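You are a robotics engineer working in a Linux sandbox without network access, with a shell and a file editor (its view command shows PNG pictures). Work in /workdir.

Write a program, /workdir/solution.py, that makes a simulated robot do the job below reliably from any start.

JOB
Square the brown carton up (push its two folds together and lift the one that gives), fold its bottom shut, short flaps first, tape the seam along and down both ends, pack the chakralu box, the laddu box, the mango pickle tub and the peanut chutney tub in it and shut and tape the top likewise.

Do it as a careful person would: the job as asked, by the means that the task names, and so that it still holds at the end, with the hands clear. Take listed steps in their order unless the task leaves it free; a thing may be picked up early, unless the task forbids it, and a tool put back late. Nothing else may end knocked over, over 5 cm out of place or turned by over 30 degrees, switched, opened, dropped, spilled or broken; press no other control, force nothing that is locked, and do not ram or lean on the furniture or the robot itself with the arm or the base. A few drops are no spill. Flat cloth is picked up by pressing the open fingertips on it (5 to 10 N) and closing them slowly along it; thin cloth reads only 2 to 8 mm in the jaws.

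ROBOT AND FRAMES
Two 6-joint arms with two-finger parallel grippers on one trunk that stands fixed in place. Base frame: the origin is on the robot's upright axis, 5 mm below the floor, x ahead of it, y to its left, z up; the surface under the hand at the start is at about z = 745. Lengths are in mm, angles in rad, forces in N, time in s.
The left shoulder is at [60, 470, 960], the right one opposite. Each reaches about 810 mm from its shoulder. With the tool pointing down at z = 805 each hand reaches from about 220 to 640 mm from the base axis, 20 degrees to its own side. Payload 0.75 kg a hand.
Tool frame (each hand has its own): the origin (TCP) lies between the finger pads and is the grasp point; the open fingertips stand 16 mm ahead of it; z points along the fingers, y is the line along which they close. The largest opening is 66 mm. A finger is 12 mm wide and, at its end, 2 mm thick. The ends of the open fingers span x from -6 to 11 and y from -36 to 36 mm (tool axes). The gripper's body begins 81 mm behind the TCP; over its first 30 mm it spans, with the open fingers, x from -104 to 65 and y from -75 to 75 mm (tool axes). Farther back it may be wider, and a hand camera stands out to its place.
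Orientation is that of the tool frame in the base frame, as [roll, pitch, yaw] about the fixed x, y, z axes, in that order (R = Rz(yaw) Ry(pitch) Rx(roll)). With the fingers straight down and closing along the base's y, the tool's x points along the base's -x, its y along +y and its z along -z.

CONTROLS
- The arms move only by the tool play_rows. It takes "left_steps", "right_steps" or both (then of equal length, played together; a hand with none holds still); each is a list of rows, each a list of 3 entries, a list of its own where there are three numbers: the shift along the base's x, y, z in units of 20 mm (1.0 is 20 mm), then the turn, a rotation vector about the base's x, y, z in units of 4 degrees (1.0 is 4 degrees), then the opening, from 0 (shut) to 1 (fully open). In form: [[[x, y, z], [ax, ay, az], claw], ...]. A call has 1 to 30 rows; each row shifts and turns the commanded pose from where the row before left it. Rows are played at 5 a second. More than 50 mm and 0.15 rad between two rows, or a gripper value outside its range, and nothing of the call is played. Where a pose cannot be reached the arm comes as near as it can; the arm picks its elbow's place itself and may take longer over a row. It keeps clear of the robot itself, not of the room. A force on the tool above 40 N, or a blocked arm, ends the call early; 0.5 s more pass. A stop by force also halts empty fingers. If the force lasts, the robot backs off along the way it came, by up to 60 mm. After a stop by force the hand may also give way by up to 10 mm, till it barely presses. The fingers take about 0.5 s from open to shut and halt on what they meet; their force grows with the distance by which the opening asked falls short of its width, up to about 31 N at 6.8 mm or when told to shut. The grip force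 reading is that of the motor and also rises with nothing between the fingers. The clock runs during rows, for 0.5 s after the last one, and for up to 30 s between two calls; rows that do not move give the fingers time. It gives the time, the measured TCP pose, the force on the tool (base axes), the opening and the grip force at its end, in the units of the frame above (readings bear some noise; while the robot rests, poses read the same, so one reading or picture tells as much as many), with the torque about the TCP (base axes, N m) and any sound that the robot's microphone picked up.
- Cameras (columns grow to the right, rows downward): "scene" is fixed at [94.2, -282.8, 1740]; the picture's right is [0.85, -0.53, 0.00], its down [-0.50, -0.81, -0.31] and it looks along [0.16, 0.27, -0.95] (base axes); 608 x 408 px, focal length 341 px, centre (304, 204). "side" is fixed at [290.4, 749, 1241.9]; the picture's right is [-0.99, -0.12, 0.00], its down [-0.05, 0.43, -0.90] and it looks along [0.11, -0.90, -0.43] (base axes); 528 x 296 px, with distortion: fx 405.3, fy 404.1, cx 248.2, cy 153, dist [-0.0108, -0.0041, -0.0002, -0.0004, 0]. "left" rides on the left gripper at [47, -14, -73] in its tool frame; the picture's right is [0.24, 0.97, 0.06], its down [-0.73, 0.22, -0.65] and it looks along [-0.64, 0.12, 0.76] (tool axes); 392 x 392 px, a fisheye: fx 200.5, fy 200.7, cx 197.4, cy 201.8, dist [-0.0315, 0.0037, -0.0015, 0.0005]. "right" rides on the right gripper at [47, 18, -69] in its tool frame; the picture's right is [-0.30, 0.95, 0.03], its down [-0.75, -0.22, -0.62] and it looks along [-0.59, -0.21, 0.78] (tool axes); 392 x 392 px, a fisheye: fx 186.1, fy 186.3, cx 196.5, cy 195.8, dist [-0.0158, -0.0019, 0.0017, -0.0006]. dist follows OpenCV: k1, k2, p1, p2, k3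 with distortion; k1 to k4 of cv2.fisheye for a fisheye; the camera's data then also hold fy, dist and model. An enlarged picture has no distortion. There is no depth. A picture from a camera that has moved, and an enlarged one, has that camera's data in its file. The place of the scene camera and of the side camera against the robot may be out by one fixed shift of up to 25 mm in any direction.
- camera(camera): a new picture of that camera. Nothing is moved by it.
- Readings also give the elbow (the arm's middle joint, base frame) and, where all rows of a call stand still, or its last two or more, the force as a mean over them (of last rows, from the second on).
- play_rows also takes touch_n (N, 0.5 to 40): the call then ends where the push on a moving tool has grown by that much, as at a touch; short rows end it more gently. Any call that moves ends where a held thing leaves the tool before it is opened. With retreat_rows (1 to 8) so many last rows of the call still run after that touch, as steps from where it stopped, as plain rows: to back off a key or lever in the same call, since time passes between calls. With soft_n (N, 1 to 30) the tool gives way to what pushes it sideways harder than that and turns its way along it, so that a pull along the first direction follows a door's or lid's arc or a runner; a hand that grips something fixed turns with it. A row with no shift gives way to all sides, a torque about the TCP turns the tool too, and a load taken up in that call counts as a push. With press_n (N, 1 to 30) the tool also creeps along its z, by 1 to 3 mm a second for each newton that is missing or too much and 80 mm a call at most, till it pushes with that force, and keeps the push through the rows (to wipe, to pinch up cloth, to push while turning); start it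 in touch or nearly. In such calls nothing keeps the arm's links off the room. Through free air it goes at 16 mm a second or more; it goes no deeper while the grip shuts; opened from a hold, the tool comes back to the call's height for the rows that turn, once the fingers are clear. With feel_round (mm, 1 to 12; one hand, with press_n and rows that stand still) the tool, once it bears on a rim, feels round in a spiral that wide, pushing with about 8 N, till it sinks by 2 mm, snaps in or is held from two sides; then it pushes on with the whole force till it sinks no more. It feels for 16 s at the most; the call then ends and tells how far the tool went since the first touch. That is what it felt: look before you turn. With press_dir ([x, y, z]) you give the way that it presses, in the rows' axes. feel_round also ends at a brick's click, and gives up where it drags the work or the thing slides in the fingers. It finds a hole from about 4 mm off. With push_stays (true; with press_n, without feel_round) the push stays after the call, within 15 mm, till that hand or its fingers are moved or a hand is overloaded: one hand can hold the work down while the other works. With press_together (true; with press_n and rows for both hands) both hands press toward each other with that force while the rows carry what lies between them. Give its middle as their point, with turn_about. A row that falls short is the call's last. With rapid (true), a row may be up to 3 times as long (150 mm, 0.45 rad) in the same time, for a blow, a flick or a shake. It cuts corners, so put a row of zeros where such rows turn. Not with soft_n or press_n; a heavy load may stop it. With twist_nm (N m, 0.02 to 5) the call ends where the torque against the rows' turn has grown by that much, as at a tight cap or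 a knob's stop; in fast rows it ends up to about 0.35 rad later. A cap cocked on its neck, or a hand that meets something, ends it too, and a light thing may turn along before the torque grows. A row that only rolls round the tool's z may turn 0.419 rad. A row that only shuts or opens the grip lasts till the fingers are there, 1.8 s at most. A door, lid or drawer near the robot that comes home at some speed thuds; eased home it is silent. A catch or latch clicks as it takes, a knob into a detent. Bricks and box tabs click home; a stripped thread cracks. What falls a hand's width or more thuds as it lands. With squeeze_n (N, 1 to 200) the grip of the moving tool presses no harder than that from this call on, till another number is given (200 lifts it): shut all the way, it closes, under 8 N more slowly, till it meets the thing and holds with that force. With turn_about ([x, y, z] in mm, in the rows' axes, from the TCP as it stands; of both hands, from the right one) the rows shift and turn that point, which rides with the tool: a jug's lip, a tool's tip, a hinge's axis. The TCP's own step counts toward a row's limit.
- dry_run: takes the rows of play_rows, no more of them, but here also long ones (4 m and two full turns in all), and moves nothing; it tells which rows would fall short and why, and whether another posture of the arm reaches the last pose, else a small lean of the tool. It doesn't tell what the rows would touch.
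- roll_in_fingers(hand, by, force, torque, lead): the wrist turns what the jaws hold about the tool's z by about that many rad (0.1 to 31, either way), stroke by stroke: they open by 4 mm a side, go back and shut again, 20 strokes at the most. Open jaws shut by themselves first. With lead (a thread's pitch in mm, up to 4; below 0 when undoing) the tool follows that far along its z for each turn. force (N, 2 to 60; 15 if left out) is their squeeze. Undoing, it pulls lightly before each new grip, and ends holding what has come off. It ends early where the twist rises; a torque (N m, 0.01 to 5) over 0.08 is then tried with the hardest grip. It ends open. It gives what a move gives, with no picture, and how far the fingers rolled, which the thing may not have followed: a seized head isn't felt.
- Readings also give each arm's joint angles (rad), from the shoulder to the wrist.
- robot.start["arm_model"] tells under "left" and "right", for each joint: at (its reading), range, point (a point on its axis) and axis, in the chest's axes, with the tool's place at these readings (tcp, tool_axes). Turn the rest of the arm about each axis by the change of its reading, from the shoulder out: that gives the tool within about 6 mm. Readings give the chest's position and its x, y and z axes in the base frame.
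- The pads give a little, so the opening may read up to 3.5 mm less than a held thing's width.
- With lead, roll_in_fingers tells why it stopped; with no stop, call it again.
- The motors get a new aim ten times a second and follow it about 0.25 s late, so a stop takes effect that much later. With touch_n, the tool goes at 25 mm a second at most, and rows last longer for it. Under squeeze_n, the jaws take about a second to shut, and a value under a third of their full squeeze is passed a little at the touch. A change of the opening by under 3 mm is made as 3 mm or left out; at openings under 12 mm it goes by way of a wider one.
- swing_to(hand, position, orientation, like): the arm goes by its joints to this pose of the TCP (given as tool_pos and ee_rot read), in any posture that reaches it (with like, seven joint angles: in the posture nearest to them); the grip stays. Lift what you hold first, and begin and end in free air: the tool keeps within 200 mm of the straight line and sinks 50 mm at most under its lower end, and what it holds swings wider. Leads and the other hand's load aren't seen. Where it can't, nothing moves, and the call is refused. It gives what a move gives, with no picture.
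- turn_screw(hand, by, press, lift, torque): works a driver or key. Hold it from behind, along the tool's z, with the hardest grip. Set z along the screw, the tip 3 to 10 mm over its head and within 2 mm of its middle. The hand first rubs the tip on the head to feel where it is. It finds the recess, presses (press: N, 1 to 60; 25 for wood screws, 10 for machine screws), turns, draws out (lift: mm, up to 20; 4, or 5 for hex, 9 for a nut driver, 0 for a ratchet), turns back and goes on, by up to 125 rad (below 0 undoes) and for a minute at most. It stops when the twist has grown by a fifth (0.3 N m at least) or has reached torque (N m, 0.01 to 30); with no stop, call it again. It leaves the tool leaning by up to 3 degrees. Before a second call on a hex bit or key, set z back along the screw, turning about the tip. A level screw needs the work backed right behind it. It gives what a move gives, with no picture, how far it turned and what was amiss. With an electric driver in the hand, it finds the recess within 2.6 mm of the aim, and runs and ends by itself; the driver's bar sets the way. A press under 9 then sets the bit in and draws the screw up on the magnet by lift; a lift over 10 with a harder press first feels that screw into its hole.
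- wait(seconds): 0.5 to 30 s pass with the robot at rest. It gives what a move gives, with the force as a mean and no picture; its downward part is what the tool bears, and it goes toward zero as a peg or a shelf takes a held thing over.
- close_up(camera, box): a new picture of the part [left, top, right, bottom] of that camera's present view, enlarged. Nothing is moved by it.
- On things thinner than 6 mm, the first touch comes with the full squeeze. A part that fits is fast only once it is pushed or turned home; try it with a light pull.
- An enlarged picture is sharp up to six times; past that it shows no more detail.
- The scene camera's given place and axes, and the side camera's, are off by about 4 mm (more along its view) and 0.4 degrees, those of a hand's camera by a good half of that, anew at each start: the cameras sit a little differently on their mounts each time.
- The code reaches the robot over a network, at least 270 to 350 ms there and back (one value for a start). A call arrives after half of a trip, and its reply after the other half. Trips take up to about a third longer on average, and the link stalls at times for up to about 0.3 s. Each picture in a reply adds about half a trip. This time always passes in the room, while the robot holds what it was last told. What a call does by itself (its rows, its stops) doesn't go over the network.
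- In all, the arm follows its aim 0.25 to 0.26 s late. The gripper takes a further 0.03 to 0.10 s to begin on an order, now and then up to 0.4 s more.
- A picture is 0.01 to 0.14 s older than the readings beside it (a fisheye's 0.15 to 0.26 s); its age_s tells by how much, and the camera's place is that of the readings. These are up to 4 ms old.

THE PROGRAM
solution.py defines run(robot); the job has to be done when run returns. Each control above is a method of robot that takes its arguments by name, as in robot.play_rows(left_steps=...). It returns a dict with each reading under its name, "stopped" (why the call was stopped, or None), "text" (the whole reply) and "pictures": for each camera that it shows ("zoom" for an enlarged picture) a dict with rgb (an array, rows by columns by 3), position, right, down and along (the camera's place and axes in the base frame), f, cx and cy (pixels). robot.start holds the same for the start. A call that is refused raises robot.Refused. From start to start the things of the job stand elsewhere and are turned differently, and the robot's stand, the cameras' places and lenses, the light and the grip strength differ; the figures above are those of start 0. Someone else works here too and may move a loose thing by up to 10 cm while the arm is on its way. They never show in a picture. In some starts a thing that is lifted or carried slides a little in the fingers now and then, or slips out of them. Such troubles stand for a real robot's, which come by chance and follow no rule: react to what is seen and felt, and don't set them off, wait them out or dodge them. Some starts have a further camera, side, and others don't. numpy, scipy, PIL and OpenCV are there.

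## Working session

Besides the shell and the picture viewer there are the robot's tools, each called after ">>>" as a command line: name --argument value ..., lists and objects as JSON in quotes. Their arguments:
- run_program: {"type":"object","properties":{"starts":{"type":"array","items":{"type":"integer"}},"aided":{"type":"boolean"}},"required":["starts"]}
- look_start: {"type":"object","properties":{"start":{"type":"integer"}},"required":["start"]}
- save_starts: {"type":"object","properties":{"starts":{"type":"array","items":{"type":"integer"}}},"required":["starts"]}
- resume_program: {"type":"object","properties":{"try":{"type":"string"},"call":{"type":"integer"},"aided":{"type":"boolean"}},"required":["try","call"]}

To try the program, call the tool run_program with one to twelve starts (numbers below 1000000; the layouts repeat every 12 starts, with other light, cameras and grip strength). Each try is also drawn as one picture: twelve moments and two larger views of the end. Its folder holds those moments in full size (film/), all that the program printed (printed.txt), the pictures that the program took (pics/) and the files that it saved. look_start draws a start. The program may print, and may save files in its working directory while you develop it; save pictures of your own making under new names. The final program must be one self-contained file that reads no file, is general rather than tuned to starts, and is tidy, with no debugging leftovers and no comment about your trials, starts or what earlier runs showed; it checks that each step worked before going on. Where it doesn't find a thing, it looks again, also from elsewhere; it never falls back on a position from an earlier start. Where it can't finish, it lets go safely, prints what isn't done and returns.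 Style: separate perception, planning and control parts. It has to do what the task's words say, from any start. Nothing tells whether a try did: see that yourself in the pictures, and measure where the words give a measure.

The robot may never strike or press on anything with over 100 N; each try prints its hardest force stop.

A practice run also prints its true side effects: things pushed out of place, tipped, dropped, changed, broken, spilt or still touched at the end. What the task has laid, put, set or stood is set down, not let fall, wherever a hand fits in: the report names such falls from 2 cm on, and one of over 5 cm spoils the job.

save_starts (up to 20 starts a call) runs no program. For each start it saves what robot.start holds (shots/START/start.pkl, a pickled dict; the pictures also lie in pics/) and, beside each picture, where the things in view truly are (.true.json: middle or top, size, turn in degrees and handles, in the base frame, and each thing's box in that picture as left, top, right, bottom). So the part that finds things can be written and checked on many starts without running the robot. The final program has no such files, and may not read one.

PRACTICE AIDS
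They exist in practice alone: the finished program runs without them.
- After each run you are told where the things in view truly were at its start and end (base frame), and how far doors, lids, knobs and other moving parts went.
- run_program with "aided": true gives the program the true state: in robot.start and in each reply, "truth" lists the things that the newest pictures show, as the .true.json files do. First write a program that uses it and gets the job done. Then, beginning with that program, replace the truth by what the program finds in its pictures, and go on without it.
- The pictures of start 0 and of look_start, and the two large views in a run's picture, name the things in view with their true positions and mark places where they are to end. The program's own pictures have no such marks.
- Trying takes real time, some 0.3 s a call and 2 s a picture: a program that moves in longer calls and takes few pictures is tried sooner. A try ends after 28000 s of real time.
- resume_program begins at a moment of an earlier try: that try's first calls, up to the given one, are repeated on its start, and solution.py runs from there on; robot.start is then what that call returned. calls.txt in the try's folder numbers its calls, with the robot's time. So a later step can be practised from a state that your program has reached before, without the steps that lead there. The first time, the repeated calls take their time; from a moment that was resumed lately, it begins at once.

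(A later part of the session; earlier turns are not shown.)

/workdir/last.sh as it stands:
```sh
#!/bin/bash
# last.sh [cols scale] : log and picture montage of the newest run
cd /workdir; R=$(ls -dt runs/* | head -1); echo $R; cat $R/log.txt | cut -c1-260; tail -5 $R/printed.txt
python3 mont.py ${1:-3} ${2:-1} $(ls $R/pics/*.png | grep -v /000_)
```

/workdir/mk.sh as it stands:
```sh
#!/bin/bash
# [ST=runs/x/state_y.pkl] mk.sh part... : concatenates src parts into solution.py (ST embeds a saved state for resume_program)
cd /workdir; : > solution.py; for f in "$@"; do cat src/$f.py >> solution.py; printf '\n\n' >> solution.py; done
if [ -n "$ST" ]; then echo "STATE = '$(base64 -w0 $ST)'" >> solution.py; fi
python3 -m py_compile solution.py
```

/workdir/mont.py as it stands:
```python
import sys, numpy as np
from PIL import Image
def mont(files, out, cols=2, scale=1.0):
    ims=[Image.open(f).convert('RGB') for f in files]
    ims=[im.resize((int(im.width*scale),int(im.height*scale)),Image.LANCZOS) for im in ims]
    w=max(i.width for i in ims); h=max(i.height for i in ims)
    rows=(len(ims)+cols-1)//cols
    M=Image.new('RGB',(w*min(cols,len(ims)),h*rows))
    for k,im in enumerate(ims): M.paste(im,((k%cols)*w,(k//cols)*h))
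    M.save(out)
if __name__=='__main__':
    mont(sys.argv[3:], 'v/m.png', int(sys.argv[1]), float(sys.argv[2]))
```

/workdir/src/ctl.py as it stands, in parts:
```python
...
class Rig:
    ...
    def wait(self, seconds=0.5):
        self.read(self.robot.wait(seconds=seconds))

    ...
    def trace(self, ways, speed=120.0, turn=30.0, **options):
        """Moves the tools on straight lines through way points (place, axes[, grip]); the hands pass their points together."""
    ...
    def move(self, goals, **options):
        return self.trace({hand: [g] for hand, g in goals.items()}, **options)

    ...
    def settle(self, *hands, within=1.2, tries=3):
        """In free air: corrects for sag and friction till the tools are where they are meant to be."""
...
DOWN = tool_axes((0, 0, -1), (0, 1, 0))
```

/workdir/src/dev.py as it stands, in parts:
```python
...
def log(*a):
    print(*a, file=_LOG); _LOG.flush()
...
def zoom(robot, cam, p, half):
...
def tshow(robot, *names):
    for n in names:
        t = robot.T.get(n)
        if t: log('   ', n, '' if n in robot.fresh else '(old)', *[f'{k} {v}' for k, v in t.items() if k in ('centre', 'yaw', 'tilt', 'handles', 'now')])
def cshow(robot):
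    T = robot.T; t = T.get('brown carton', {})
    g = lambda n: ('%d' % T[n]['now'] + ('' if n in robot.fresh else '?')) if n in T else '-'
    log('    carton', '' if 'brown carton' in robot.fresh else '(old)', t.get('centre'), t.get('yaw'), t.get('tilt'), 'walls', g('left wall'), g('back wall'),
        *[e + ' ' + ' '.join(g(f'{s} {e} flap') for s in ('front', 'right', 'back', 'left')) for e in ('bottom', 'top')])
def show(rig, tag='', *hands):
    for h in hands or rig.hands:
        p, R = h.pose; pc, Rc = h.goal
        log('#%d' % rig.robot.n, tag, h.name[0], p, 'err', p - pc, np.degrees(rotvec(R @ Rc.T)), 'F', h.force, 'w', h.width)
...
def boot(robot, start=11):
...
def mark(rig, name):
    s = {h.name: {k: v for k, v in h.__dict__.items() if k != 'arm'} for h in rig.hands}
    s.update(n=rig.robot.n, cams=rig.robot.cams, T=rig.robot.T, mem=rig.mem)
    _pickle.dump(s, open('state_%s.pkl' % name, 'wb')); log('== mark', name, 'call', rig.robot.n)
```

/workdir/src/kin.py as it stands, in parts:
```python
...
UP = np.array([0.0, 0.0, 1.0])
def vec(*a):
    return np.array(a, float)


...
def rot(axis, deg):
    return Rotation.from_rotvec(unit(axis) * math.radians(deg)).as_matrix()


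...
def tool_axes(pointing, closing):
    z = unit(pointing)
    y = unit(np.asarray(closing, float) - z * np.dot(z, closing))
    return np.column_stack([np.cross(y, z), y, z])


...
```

View /workdir/v/m.png

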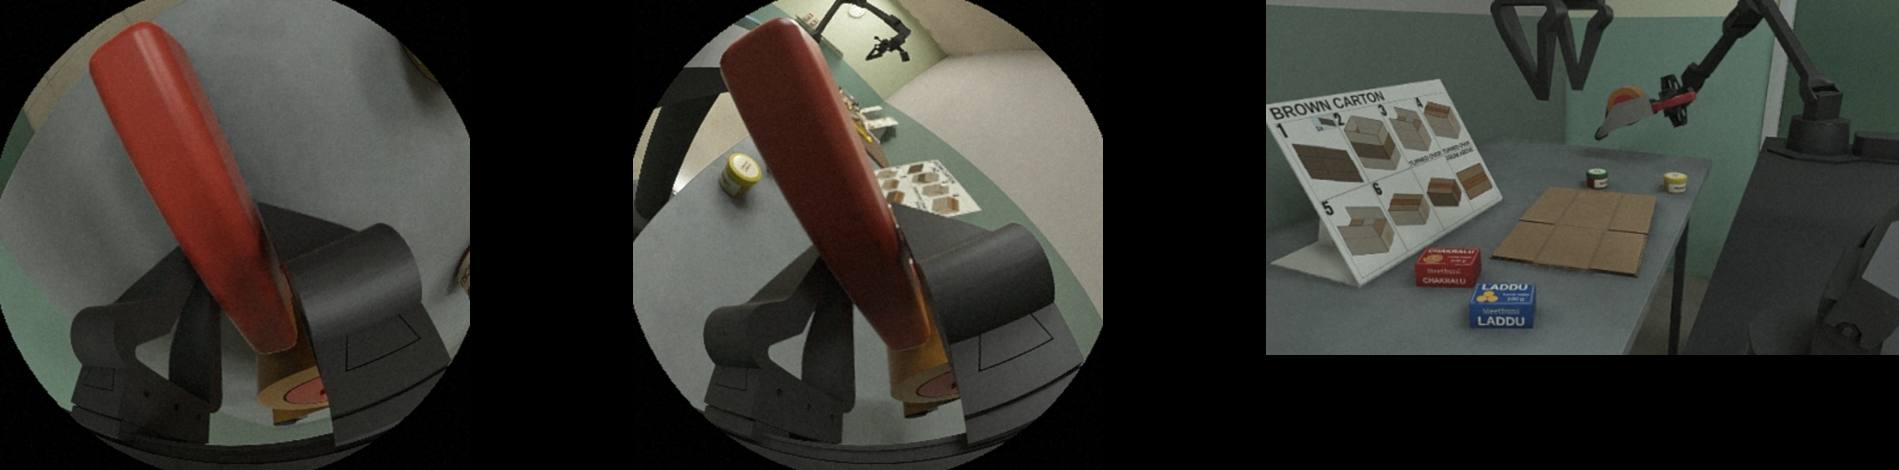

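```bash
cd /workdir
cat > src/e1.py <<'EOF'
def run(robot):
    robot, rig = boot(robot); L, Rt = rig.hands
    gl = vec(-66, -17.5, -6); rl = vec(141.5, -50.5, 0); Rt.load = Rt.load[0], 3.0
    def at(p, pitch, az=0):
        G = rot(UP, az) @ rot((0, 1, 0), pitch) @ rot((1, 0, 0), 90)
        return p + G @ (gl - rl), G @ DOWN
    z = 755 + 12
    rig.move({Rt: at(vec(540, -80, z + 90), 45), L: (vec(300, 560, 1150), DOWN)}); show(rig, 'over', Rt)
    def step(x, dz, pitch=45):
        rig.move({Rt: at(vec(x, -80, z + dz), pitch)}, speed=40); show(rig, f'{x} {dz} {pitch}', Rt)
        zoom(robot, 'side', vec(500, -80, z + 15), 70); tshow(robot, 'red tape gun', 'back wall')
    step(540, 10); step(540, -12); step(500, -12); step(460, -12); step(460, 5); step(460, 30)
    zoom(robot, 'scene', vec(500, -80, z), 150)
    log(robot.T.keys())
EOF
ST=runs/009_start11/state_up.pkl ./mk.sh kin cam model ctl dev e1
```

```text
(no output)
```

>>> resume_program --try "009_start11" --call 10 --aided true

```text
start 11: the program ran to its end; ended at 40 s after 14 calls; force stops 0; side effects: parcel gun is still touched; picture: runs/010_start11/film.png
truly, at the start (base frame, mm): brown carton middle [446.0, 51.0, 744.0], turned -79.0 degrees; chakralu box middle [569.0, 262.0, 762.0], turned -157.0 degrees; brown carton inside top [402.0, 43.0, 820.0], turned -79.0 degrees; laddu box middle [435.0, 315.0, 760.0], turned -155.0 degrees; mango pickle tub middle [531.0, -264.0, 761.0], turned -56.0 degrees; peanut chutney tub middle [350.0, -313.0, 761.0], turned -83.0 degrees; brown carton back bottom flap middle [386.0, -113.0, 753.0], turned to 0.0 degrees (shut 90.0, open 0.0); brown carton back wall middle [474.0, -96.0, 753.0], turned to 178.0 degrees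 (shut 90.0, open 0.0); brown carton left bottom flap middle [356.0, 70.0, 750.0], turned to 0.0 degrees (shut 90.0, open 0.0); brown carton front bottom flap middle [359.0, 35.0, 744.0], turned to 0.0 degrees (shut 90.0, open 0.0); brown carton left wall middle [440.0, 85.0, 750.0], turned to 2.0 degrees (shut 90.0, open 0.0); brown carton back top flap middle [561.0, -80.0, 753.0], turned to 0.0 degrees (shut 90.0, open 0.0); brown carton left top flap middle [523.0, 101.0, 750.0], turned to 0.0 degrees (shut 90.0, open 0.0); brown carton front top flap middle [533.0, 67.0, 744.0], turned to 0.0 degrees (shut 90.0, open 0.0); red tape gun middle [482.0, -432.0, 771.0], turned -3.0 degrees
truly, at the end (base frame, mm): brown carton middle [446.0, 51.0, 744.0], turned -79.0 degrees; chakralu box middle [569.0, 262.0, 762.0], turned -157.0 degrees; brown carton inside top [402.0, 43.0, 820.0], turned -79.0 degrees; laddu box middle [435.0, 315.0, 760.0], turned -155.0 degrees; mango pickle tub middle [531.0, -264.0, 761.0], turned -56.0 degrees; peanut chutney tub middle [350.0, -313.0, 761.0], turned -83.0 degrees; red tape gun middle [398.0, -77.0, 930.0], turned 4.0 degrees; brown carton back bottom flap middle [386.0, -113.0, 753.0], turned to 0.0 degrees (shut 90.0, open 0.0); brown carton front bottom flap middle [359.0, 35.0, 744.0], turned to -0.0 degrees (shut 90.0, open 0.0); brown carton back wall middle [474.0, -96.0, 753.0], turned to 178.0 degrees (shut 90.0, open 0.0); brown carton left bottom flap middle [356.0, 70.0, 750.0], turned to 0.0 degrees (shut 90.0, open 0.0); brown carton left wall middle [440.0, 85.0, 750.0], turned to 2.0 degrees (shut 90.0, open 0.0); brown carton back top flap middle [561.0, -80.0, 752.0], turned to 0.4 degrees (shut 90.0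, open 0.0); brown carton right top flap middle [563.0, -115.0, 746.0], turned to 0.0 degrees (shut 90.0, open 0.0); brown carton front top flap middle [533.0, 67.0, 744.0], turned to 0.0 degrees (shut 90.0, open 0.0); brown carton left top flap middle [523.0, 101.0, 750.0], turned to 0.0 degrees (shut 90.0, open 0.0)
truly, parts that move: brown carton back bottom flap turns from 90 (shut) to 0 (open) degrees: 0 at the start, 0 to 0 on the way, 0 at the end; brown carton back wall turns from 90 (shut) to 0 (open) degrees: 178 at the start, 178 to 178 on the way, 178 at the end; brown carton left bottom flap turns from 90 (shut) to 0 (open) degrees: 0 at the start, 0 to 0 on the way, 0 at the end; brown carton front bottom flap turns from 90 (shut) to 0 (open) degrees: 0 at the start, 0 to 0 on the way, -0 at the end; brown carton left wall turns from 90 (shut) to 0 (open) degrees: 2 at the start, 2 to 2 on the way, 2 at the end; brown carton back top flap turns from 90 (shut) to 0 (open) degrees: 0 at the start, 0 to 0.4 on the way, 0.4 at the end; brown carton left top flap turns from 90 (shut) to 0 (open) degrees: 0 at the start, 0 to 0 on the way, 0 at the end; brown carton front top flap turns from 90 (shut) to 0 (open) degrees: 0 at the start, 0 to 0 on the way, 0 at the end
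```

```bash
cd /workdir; ./last.sh 3 1
```

```text
runs/010_start11
#11 over r [ 417.2  -74.3 1031.2] err [ 0.6 -0.3  4.2] [0.7 0.  0.1] F [-10.   -6.   -1.8] w 21.8
#12 540 10 45 r [417.4 -73.3 951.5] err [0.8 0.7 4.4] [0.3 0.2 0.2] F [-1.4 -0.8  0.8] w 21.8
    red tape gun  centre [479.0, -78.0, 911.0] yaw 4.0 tilt 91 handles [[401.0, -82.0, 966.0]]
    back wall  centre [474.0, -96.0, 753.0] now 178.0
#14 540 -12 45 r [418.7 -72.4 937.2] err [ 2.1  1.6 12.1] [ 1.3 -2.2  0.2] F [-8.3 -5.   4.8] w 21.8
    red tape gun  centre [481.0, -77.0, 899.0] yaw 4.0 tilt 92 handles [[401.0, -82.0, 950.0]]
    back wall  centre [474.0, -97.0, 751.0] now 178.0
#16 500 -12 45 r [380.5 -73.5 936.1] err [ 3.9  0.5 11. ] [ 1.3 -2.4  0. ] F [ 8.6  5.3 -8.9] w 21.8
    red tape gun  centre [443.0, -78.0, 899.0] yaw 4.0 tilt 92 handles [[362.0, -83.0, 950.0]]
    back wall  centre [474.0, -97.0, 751.0] now 178.0
#18 460 -12 45 r [340.1 -73.4 935.9] err [ 3.4  0.6 10.9] [ 1.5 -2.4 -0.1] F [ 7.6  4.8 -9.1] w 21.8
    red tape gun  centre [403.0, -77.0, 899.0] yaw 4.0 tilt 92 handles [[322.0, -83.0, 950.0]]
    back wall  centre [474.0, -97.0, 751.0] now 178.0
#20 460 5 45 r [337.1 -73.3 943.8] err [0.5 0.7 1.7] [0.3 0.3 0.3] F [  7.    4.4 -14.5] w 21.8
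    red tape gun  centre [398.0, -78.0, 904.0] yaw 4.0 tilt 91 handles [[320.0, -82.0, 959.0]]
    back wall  centre [474.0, -96.0, 753.0] now 178.0
#22 460 30 45 r [336.9 -73.2 969.7] err [0.3 0.8 2.7] [0.3 0.3 0.3] F [  6.8   3.8 -14.1] w 21.8
    red tape gun  centre [398.0, -77.0, 930.0] yaw 4.0 tilt 91 handles [[320.0, -82.0, 984.0]]
    back wall  centre [474.0, -96.0, 753.0] now 178.0
dict_keys(['brown carton', 'chakralu box', 'inside', 'laddu box', 'mango pickle tub', 'peanut chutney tub', 'back bottom flap', 'back wall', 'left bottom flap', 'front bottom flap', 'left wall', 'back top flap', 'left top flap', 'front top flap', 'red tape gun
```

View /workdir/v/m.png

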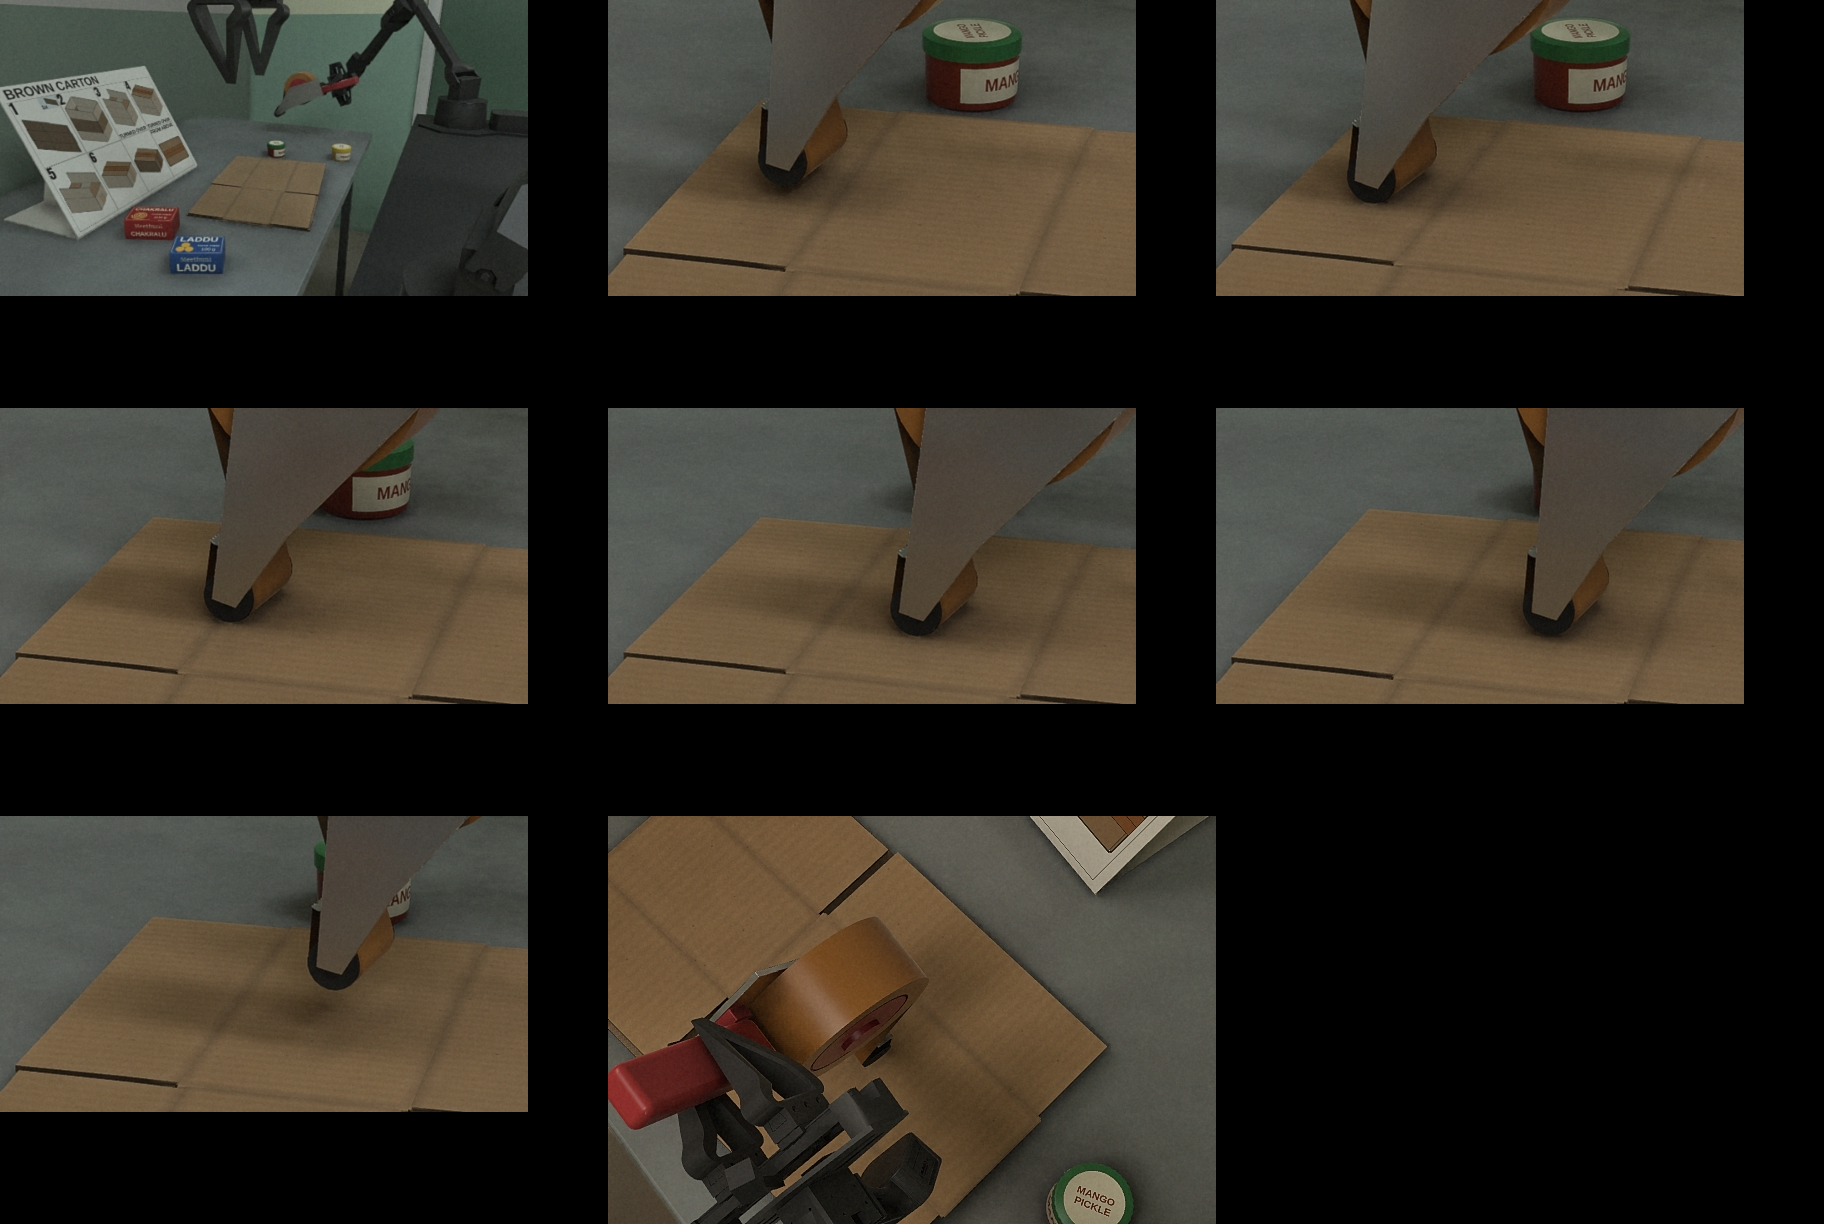

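```bash
cd /workdir; cat > src/e1.py <<'EOF'
def run(robot):
    robot, rig = boot(robot); L, Rt = rig.hands
    gl = vec(-66, -17.5, -6); rl = vec(141.5, -50.5, 0); Rt.load = Rt.load[0], 2.6
    def at(p, pitch, az=11):
        G = rot(UP, az) @ rot((0, 1, 0), pitch) @ rot((1, 0, 0), 89)
        return p + G @ (gl - rl), G @ rot((0, 1, 0), -2.5) @ DOWN
    c = vec(440, 85, 752 + 12); d = rot(UP, 11)[:, 0]
    rig.move({Rt: at(c + 90 * UP, 45), L: (vec(300, 560, 1150), DOWN)}); show(rig, 'over', Rt)
    def step(x, dz, pitch=45, pic=True):
        rig.move({Rt: at(c + d * x + dz * UP, pitch)}, speed=25); show(rig, f'{x} {dz} {pitch}', Rt)
        if pic: zoom(robot, 'side', c + 10 * UP, 70); tshow(robot, 'red tape gun')
    step(20, 10, pic=False); step(20, -30); rig.wait(2); step(-70, -30); step(-70, -30, 70); step(-70, 30, 70)
EOF
ST=runs/009_start11/state_up.pkl ./mk.sh kin cam model ctl dev e1
```

```text
(no output)
```

>>> resume_program --try "009_start11" --call 10 --aided true

```text
start 11: the program ran to its end; ended at 50 s after 11 calls; force stops 0; side effects: parcel gun is still touched; picture: runs/011_start11/film.png
truly, at the start (base frame, mm): brown carton middle [446.0, 51.0, 744.0], turned -79.0 degrees; chakralu box middle [569.0, 262.0, 762.0], turned -157.0 degrees; brown carton inside top [402.0, 43.0, 820.0], turned -79.0 degrees; laddu box middle [435.0, 315.0, 760.0], turned -155.0 degrees; mango pickle tub middle [531.0, -264.0, 761.0], turned -56.0 degrees; peanut chutney tub middle [350.0, -313.0, 761.0], turned -83.0 degrees; brown carton back bottom flap middle [386.0, -113.0, 753.0], turned to 0.0 degrees (shut 90.0, open 0.0); brown carton back wall middle [474.0, -96.0, 753.0], turned to 178.0 degrees (shut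 90.0, open 0.0); brown carton left bottom flap middle [356.0, 70.0, 750.0], turned to 0.0 degrees (shut 90.0, open 0.0); brown carton front bottom flap middle [359.0, 35.0, 744.0], turned to 0.0 degrees (shut 90.0, open 0.0); brown carton left wall middle [440.0, 85.0, 750.0], turned to 2.0 degrees (shut 90.0, open 0.0); brown carton back top flap middle [561.0, -80.0, 753.0], turned to 0.0 degrees (shut 90.0, open 0.0); brown carton left top flap middle [523.0, 101.0, 750.0], turned to 0.0 degrees (shut 90.0, open 0.0); brown carton front top flap middle [533.0, 67.0, 744.0], turned to 0.0 degrees (shut 90.0, open 0.0); red tape gun middle [482.0, -432.0, 771.0], turned -3.0 degrees
truly, at the end (base frame, mm): brown carton middle [446.0, 51.0, 744.0], turned -79.0 degrees; chakralu box middle [569.0, 262.0, 762.0], turned -157.0 degrees; brown carton inside top [402.0, 43.0, 820.0], turned -79.0 degrees; laddu box middle [435.0, 315.0, 760.0], turned -155.0 degrees; mango pickle tub middle [531.0, -264.0, 761.0], turned -56.0 degrees; peanut chutney tub middle [350.0, -313.0, 761.0], turned -83.0 degrees; red tape gun middle [375.0, 72.0, 942.0], turned 6.0 degrees; brown carton left bottom flap middle [356.0, 70.0, 750.0], turned to 0.1 degrees (shut 90.0, open 0.0); brown carton front bottom flap middle [359.0, 35.0, 744.0], turned to 0.0 degrees (shut 90.0, open 0.0); brown carton left wall middle [440.0, 85.0, 750.0], turned to 2.0 degrees (shut 90.0, open 0.0); brown carton back bottom flap middle [386.0, -113.0, 753.0], turned to 0.0 degrees (shut 90.0, open 0.0); brown carton left top flap middle [523.0, 101.0, 750.0], turned to 0.0 degrees (shut 90.0, open 0.0); brown carton front top flap middle [533.0, 67.0, 744.0], turned to 0.0 degrees (shut 90.0, open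 0.0); brown carton back wall middle [474.0, -96.0, 753.0], turned to 178.0 degrees (shut 90.0, open 0.0); brown carton back top flap middle [561.0, -80.0, 753.0], turned to 0.0 degrees (shut 90.0, open 0.0)
truly, parts that move: brown carton back bottom flap turns from 90 (shut) to 0 (open) degrees: 0 at the start, 0 to 0 on the way, 0 at the end; brown carton back wall turns from 90 (shut) to 0 (open) degrees: 178 at the start, 178 to 178 on the way, 178 at the end; brown carton left bottom flap turns from 90 (shut) to 0 (open) degrees: 0 at the start, 0 to 0.1 on the way, 0.1 at the end; brown carton front bottom flap turns from 90 (shut) to 0 (open) degrees: 0 at the start, 0 to 0 on the way, 0 at the end; brown carton left wall turns from 90 (shut) to 0 (open) degrees: 2 at the start, 2 to 2 on the way, 2 at the end; brown carton back top flap turns from 90 (shut) to 0 (open) degrees: 0 at the start, 0 to 0 on the way, 0 at the end; brown carton left top flap turns from 90 (shut) to 0 (open) degrees: 0 at the start, 0 to 0 on the way, 0 at the end; brown carton front top flap turns from 90 (shut) to 0 (open) degrees: 0 at the start, 0 to 0 on the way, 0 at the end
```

```bash
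cd /workdir; ./last.sh 3 1
```

```text
runs/011_start11
#11 over r [ 318.2   68.1 1026.3] err [0.6 0.2 2.3] [0.5 0.2 0.2] F [ -8.5 -10.   -2.3] w 21.8
#12 20 10 45 r [338.8  72.3 947.9] err [1.6 0.6 3.9] [ 0.7  0.7 -0.2] F [-8.6 -8.2  0.9] w 21.8
#13 20 -30 45 r [340.4  75.1 924.6] err [ 3.2  3.4 20.6] [ 2.9 -3.7 -0.1] F [-7.1 -7.3  7.9] w 21.8
    red tape gun  centre [406.0, 80.0, 892.0] yaw 10.0 tilt 88 handles [[323.0, 64.0, 937.0]]
#16 -70 -30 45 r [251.3  58.6 921.9] err [ 2.5  4.1 18. ] [ 2.6 -3.8 -0. ] F [ 6.8  9.1 -4.2] w 21.8
    red tape gun  centre [317.0, 64.0, 891.0] yaw 10.0 tilt 88 handles [[234.0, 48.0, 935.0]]
#18 -70 -30 70 r [332.5  75.5 965.1] err [ 1.8  5.  24.8] [ 3.3 -4.2 -0.1] F [-6.1 -5.9  8.5] w 22.6
    red tape gun  centre [383.0, 78.0, 912.0] yaw 10.0 tilt 88 handles [[323.0, 66.0, 984.0]]
#20 -70 30 70 r [ 332.6   72.9 1002.2] err [1.9 2.4 1.9] [ 0.3  0.2 -0.2] F [  0.9   2.3 -11.8] w 21.8
    red tape gun  centre [375.0, 72.0, 942.0] yaw 6.0 tilt 87 handles [[327.0, 65.0, 1023.0]]
```

View /workdir/v/m.png

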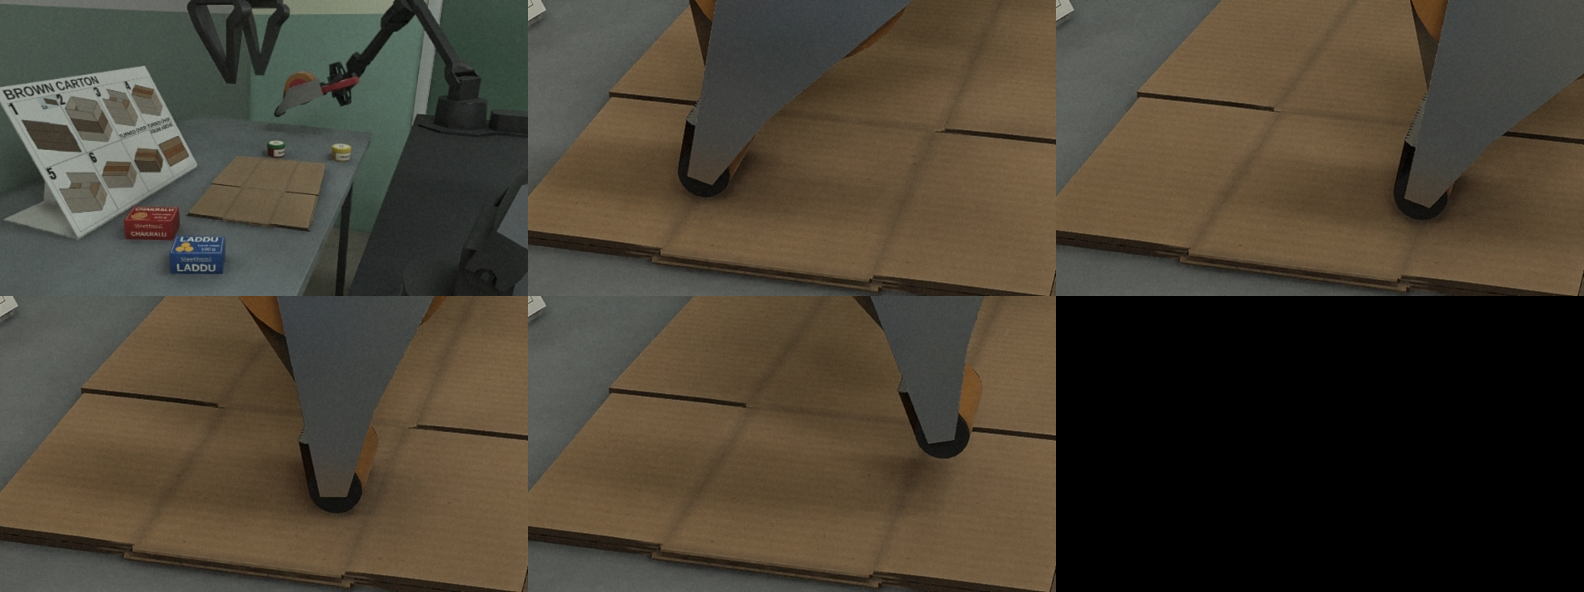

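```bash
cd /workdir
cat > src/e1.py <<'EOF'
def run(robot):
    robot, rig = boot(robot); L, Rt = rig.hands
    F = rot(UP, -79.4); o = vec(446, 51, 741.8); u, v = F[:, 0], F[:, 1]
    def tip(pu, pz, lean, side, grip=1.0):
        d = -side * u * math.sin(math.radians(lean)) - UP * math.cos(math.radians(lean))
        R = tool_axes(d, v if side < 0 else -v)
        return o + u * pu + UP * pz - d * 16, R, grip
    def look(tag):
        show(rig, tag); zoom(robot, 'side', o + u * 40 + 70 * UP, 150); cshow(robot)
    rig.move({L: tip(-125, 80, 35, -1), Rt: tip(275, 80, 30, 1)}); rig.settle(L, Rt)
    rig.move({L: tip(-125, 5, 35, -1), Rt: tip(275, 5, 30, 1)}, speed=60); show(rig, 'down')
    rig.move({L: tip(-113, 5, 35, -1), Rt: tip(262, 5, 30, 1)}, speed=20); look('squeezed')
    def arc(t):
        t = math.radians(t)
        return tip(110 + 149 * math.cos(t) + 3.6 * math.sin(t) + 2, 3.6 + 149 * math.sin(t) - 3.6 * math.cos(t) - 14 * math.sin(t), 30, 1)
    last = 2
    for t in (15, 45, 75, 90):
        rig.trace({Rt: [arc(a) for a in np.linspace(last, t, 6)[1:]]}, speed=40); last = t; look('arc %d' % t)
    mark(rig, 'sq')
    p, R, g = arc(90)
    rig.move({Rt: (p + u * 40, R)}, speed=20); look('back')
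EOF
./mk.sh kin cam model ctl dev e1
```

```text
(no output)
```

>>> run_program --starts '[11]' --aided true

```text
start 11: the program ran to its end; ended at 26 s after 15 calls; force stops 0; side effects: none; picture: runs/012_start11/film.png
truly, at the start (base frame, mm): brown carton middle [446.0, 51.0, 744.0], turned -79.0 degrees; chakralu box middle [569.0, 262.0, 762.0], turned -157.0 degrees; brown carton inside top [402.0, 43.0, 820.0], turned -79.0 degrees; laddu box middle [435.0, 315.0, 760.0], turned -155.0 degrees; mango pickle tub middle [531.0, -264.0, 761.0], turned -56.0 degrees; peanut chutney tub middle [350.0, -313.0, 761.0], turned -83.0 degrees; brown carton back bottom flap middle [386.0, -113.0, 753.0], turned to 0.0 degrees (shut 90.0, open 0.0); brown carton back wall middle [474.0, -96.0, 753.0], turned to 178.0 degrees (shut 90.0, open 0.0); brown carton left bottom flap middle [356.0, 70.0, 750.0], turned to 0.0 degrees (shut 90.0, open 0.0); brown carton front bottom flap middle [359.0, 35.0, 744.0], turned to 0.0 degrees (shut 90.0, open 0.0); brown carton left wall middle [440.0, 85.0, 750.0], turned to 2.0 degrees (shut 90.0, open 0.0); brown carton back top flap middle [561.0, -80.0, 753.0], turned to 0.0 degrees (shut 90.0, open 0.0); brown carton left top flap middle [523.0, 101.0, 750.0], turned to 0.0 degrees (shut 90.0, open 0.0); brown carton front top flap middle [533.0, 67.0, 744.0], turned to 0.0 degrees (shut 90.0, open 0.0); red tape gun middle [482.0, -432.0, 771.0], turned -3.0 degrees
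truly, at the end (base frame, mm): brown carton middle [446.0, 52.0, 744.0], turned -79.0 degrees; chakralu box middle [569.0, 262.0, 762.0], turned -157.0 degrees; brown carton inside top [402.0, 44.0, 820.0], turned -79.0 degrees; laddu box middle [435.0, 315.0, 760.0], turned -155.0 degrees; mango pickle tub middle [528.0, -276.0, 761.0], turned -58.0 degrees; peanut chutney tub middle [350.0, -313.0, 761.0], turned -83.0 degrees; brown carton left wall middle [439.0, 87.0, 750.0], turned to 2.0 degrees (shut 90.0, open 0.0); brown carton left top flap middle [523.0, 102.0, 750.0], turned to 0.0 degrees (shut 90.0, open 0.0); brown carton left bottom flap middle [356.0, 71.0, 750.0], turned to 0.0 degrees (shut 90.0, open 0.0); brown carton back wall middle [473.0, -95.0, 753.0], turned to 178.0 degrees (shut 90.0, open 0.0); brown carton front top flap middle [533.0, 69.0, 744.0], turned to 0.0 degrees (shut 90.0, open 0.0); brown carton front bottom flap middle [358.0, 36.0, 744.0], turned to 0.0 degrees (shut 90.0, open 0.0); brown carton back top flap middle [561.0, -79.0, 753.0], turned to 0.0 degrees (shut 90.0, open 0.0); brown carton back bottom flap middle [386.0, -112.0, 753.0], turned to 0.0 degrees (shut 90.0, open 0.0); red tape gun middle [482.0, -432.0, 771.0], turned -3.0 degrees; carton leaflet middle [776.0, 136.0, 874.0], turned -88.0 degrees
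truly, parts that move: brown carton back bottom flap turns from 90 (shut) to 0 (open) degrees: 0 at the start, 0 to 0 on the way, 0 at the end; brown carton back wall turns from 90 (shut) to 0 (open) degrees: 178 at the start, 178 to 178 on the way, 178 at the end; brown carton left bottom flap turns from 90 (shut) to 0 (open) degrees: 0 at the start, 0 to 0 on the way, 0 at the end; brown carton front bottom flap turns from 90 (shut) to 0 (open) degrees: 0 at the start, 0 to 0 on the way, 0 at the end; brown carton left wall turns from 90 (shut) to 0 (open) degrees: 2 at the start, 2 to 2 on the way, 2 at the end; brown carton back top flap turns from 90 (shut) to 0 (open) degrees: 0 at the start, 0 to 0 on the way, 0 at the end; brown carton left top flap turns from 90 (shut) to 0 (open) degrees: 0 at the start, 0 to 0 on the way, 0 at the end; brown carton front top flap turns from 90 (shut) to 0 (open) degrees: 0 at the start, 0 to 0 on the way, 0 at the end
```

```bash
cd /workdir; ./last.sh 3 1
```

```text
runs/012_start11
#3 down l [423.1 184.2 760.3] err [1.8 1.3 0.4] [ 0.  -0.3  0.1] F [-8.5  4.1  6. ] w 65.9
#3 down r [ 500.3 -226.6  763.2] err [2.3 0.6 2.5] [ 0.2 -0.3  0. ] F [-7.8 -3.5  9.3] w 65.9
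#4 squeezed l [426.5 173.  760.2] err [3.  1.9 0.3] [ 0.  -0.2 -0. ] F [-8.3  9.6 10.6] w 65.9
#4 squeezed r [ 501.6 -222.3  763.4] err [ 5.9 -7.9  2.7] [-0.2 -0.4 -0.8] F [ -6.5 -10.7  11.3] w 65.9
    carton  [446.0, 51.0, 744.0] -79.0 0 walls 2 178 bottom 0 - 0 0 top 0 - 0 0
#6 arc 15 l [426.5 172.5 760.2] err [3.  1.4 0.3] [ 0.  -0.2  0. ] F [-7.6  8.5  9.9] w 65.9
#6 arc 15 r [ 495.2 -208.5  790. ] err [ 0.5  0.8 -0.7] [ 0.1  0.  -0. ] F [-0.1  0.2 -6.6] w 65.9
    carton  [446.0, 52.0, 744.0] -79.0 0 walls 2 178 bottom 0 - 0 0 top 0 - 0 0
#8 arc 45 l [426.5 172.5 760.2] err [3.  1.4 0.3] [ 0.  -0.2  0. ] F [-7.3  7.2  7.7] w 65.9
#8 arc 45 r [ 488.4 -172.7  851.4] err [ 0.5  0.3 -0.8] [0.1 0.1 0.2] F [ 0.1 -0.3 -6.7] w 65.9
    carton  [446.0, 52.0, 744.0] -79.0 0 walls 2 178 bottom 0 - 0 0 top 0 - 0 0
#10 arc 75 l [426.5 172.5 760.3] err [3.  1.4 0.4] [ 0.  -0.2  0. ] F [-7.   8.1  7.5] w 65.9
#10 arc 75 r [ 475.8 -108.2  888.1] err [-0.   0.  -0.7] [ 0.1 -0.1 -0. ] F [-12.8  -7.5  -0.3] w 65.9
    carton  [446.0, 52.0, 744.0] -79.0 0 walls 2 178 bottom 0 - 0 0 top 0 - 0 0
#12 arc 90 l [426.5 172.2 760.3] err [3.  1.1 0.4] [ 0.  -0.2  0. ] F [-7.9  7.8  8.6] w 65.9
#12 arc 90 r [468.6 -70.9 894.4] err [-0.1 -0.4  0.2] [ 0.1 -0.1  0. ] F [-13.2  -9.6   0.7] w 65.9
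    carton  [446.0, 52.0, 744.0] -79.0 0 walls 2 178 bottom 0 - 0 0 top 0 - 0 0
== mark sq call 13
#14 back l [426.5 172.2 760.3] err [3.  1.1 0.4] [ 0.  -0.2  0. ] F [-6.4  7.6  8.1] w 65.9
#14 back r [ 477.3 -108.9  893.8] err [ 1.2  0.9 -0.5] [ 0.3  0.1 -0.1] F [14.   8.9 -3.4] w 65.9
    carton  [446.0, 52.0, 744.0] -79.0 0 walls 2 178 bottom 0 - 0 0 top 0 - 0 0
```

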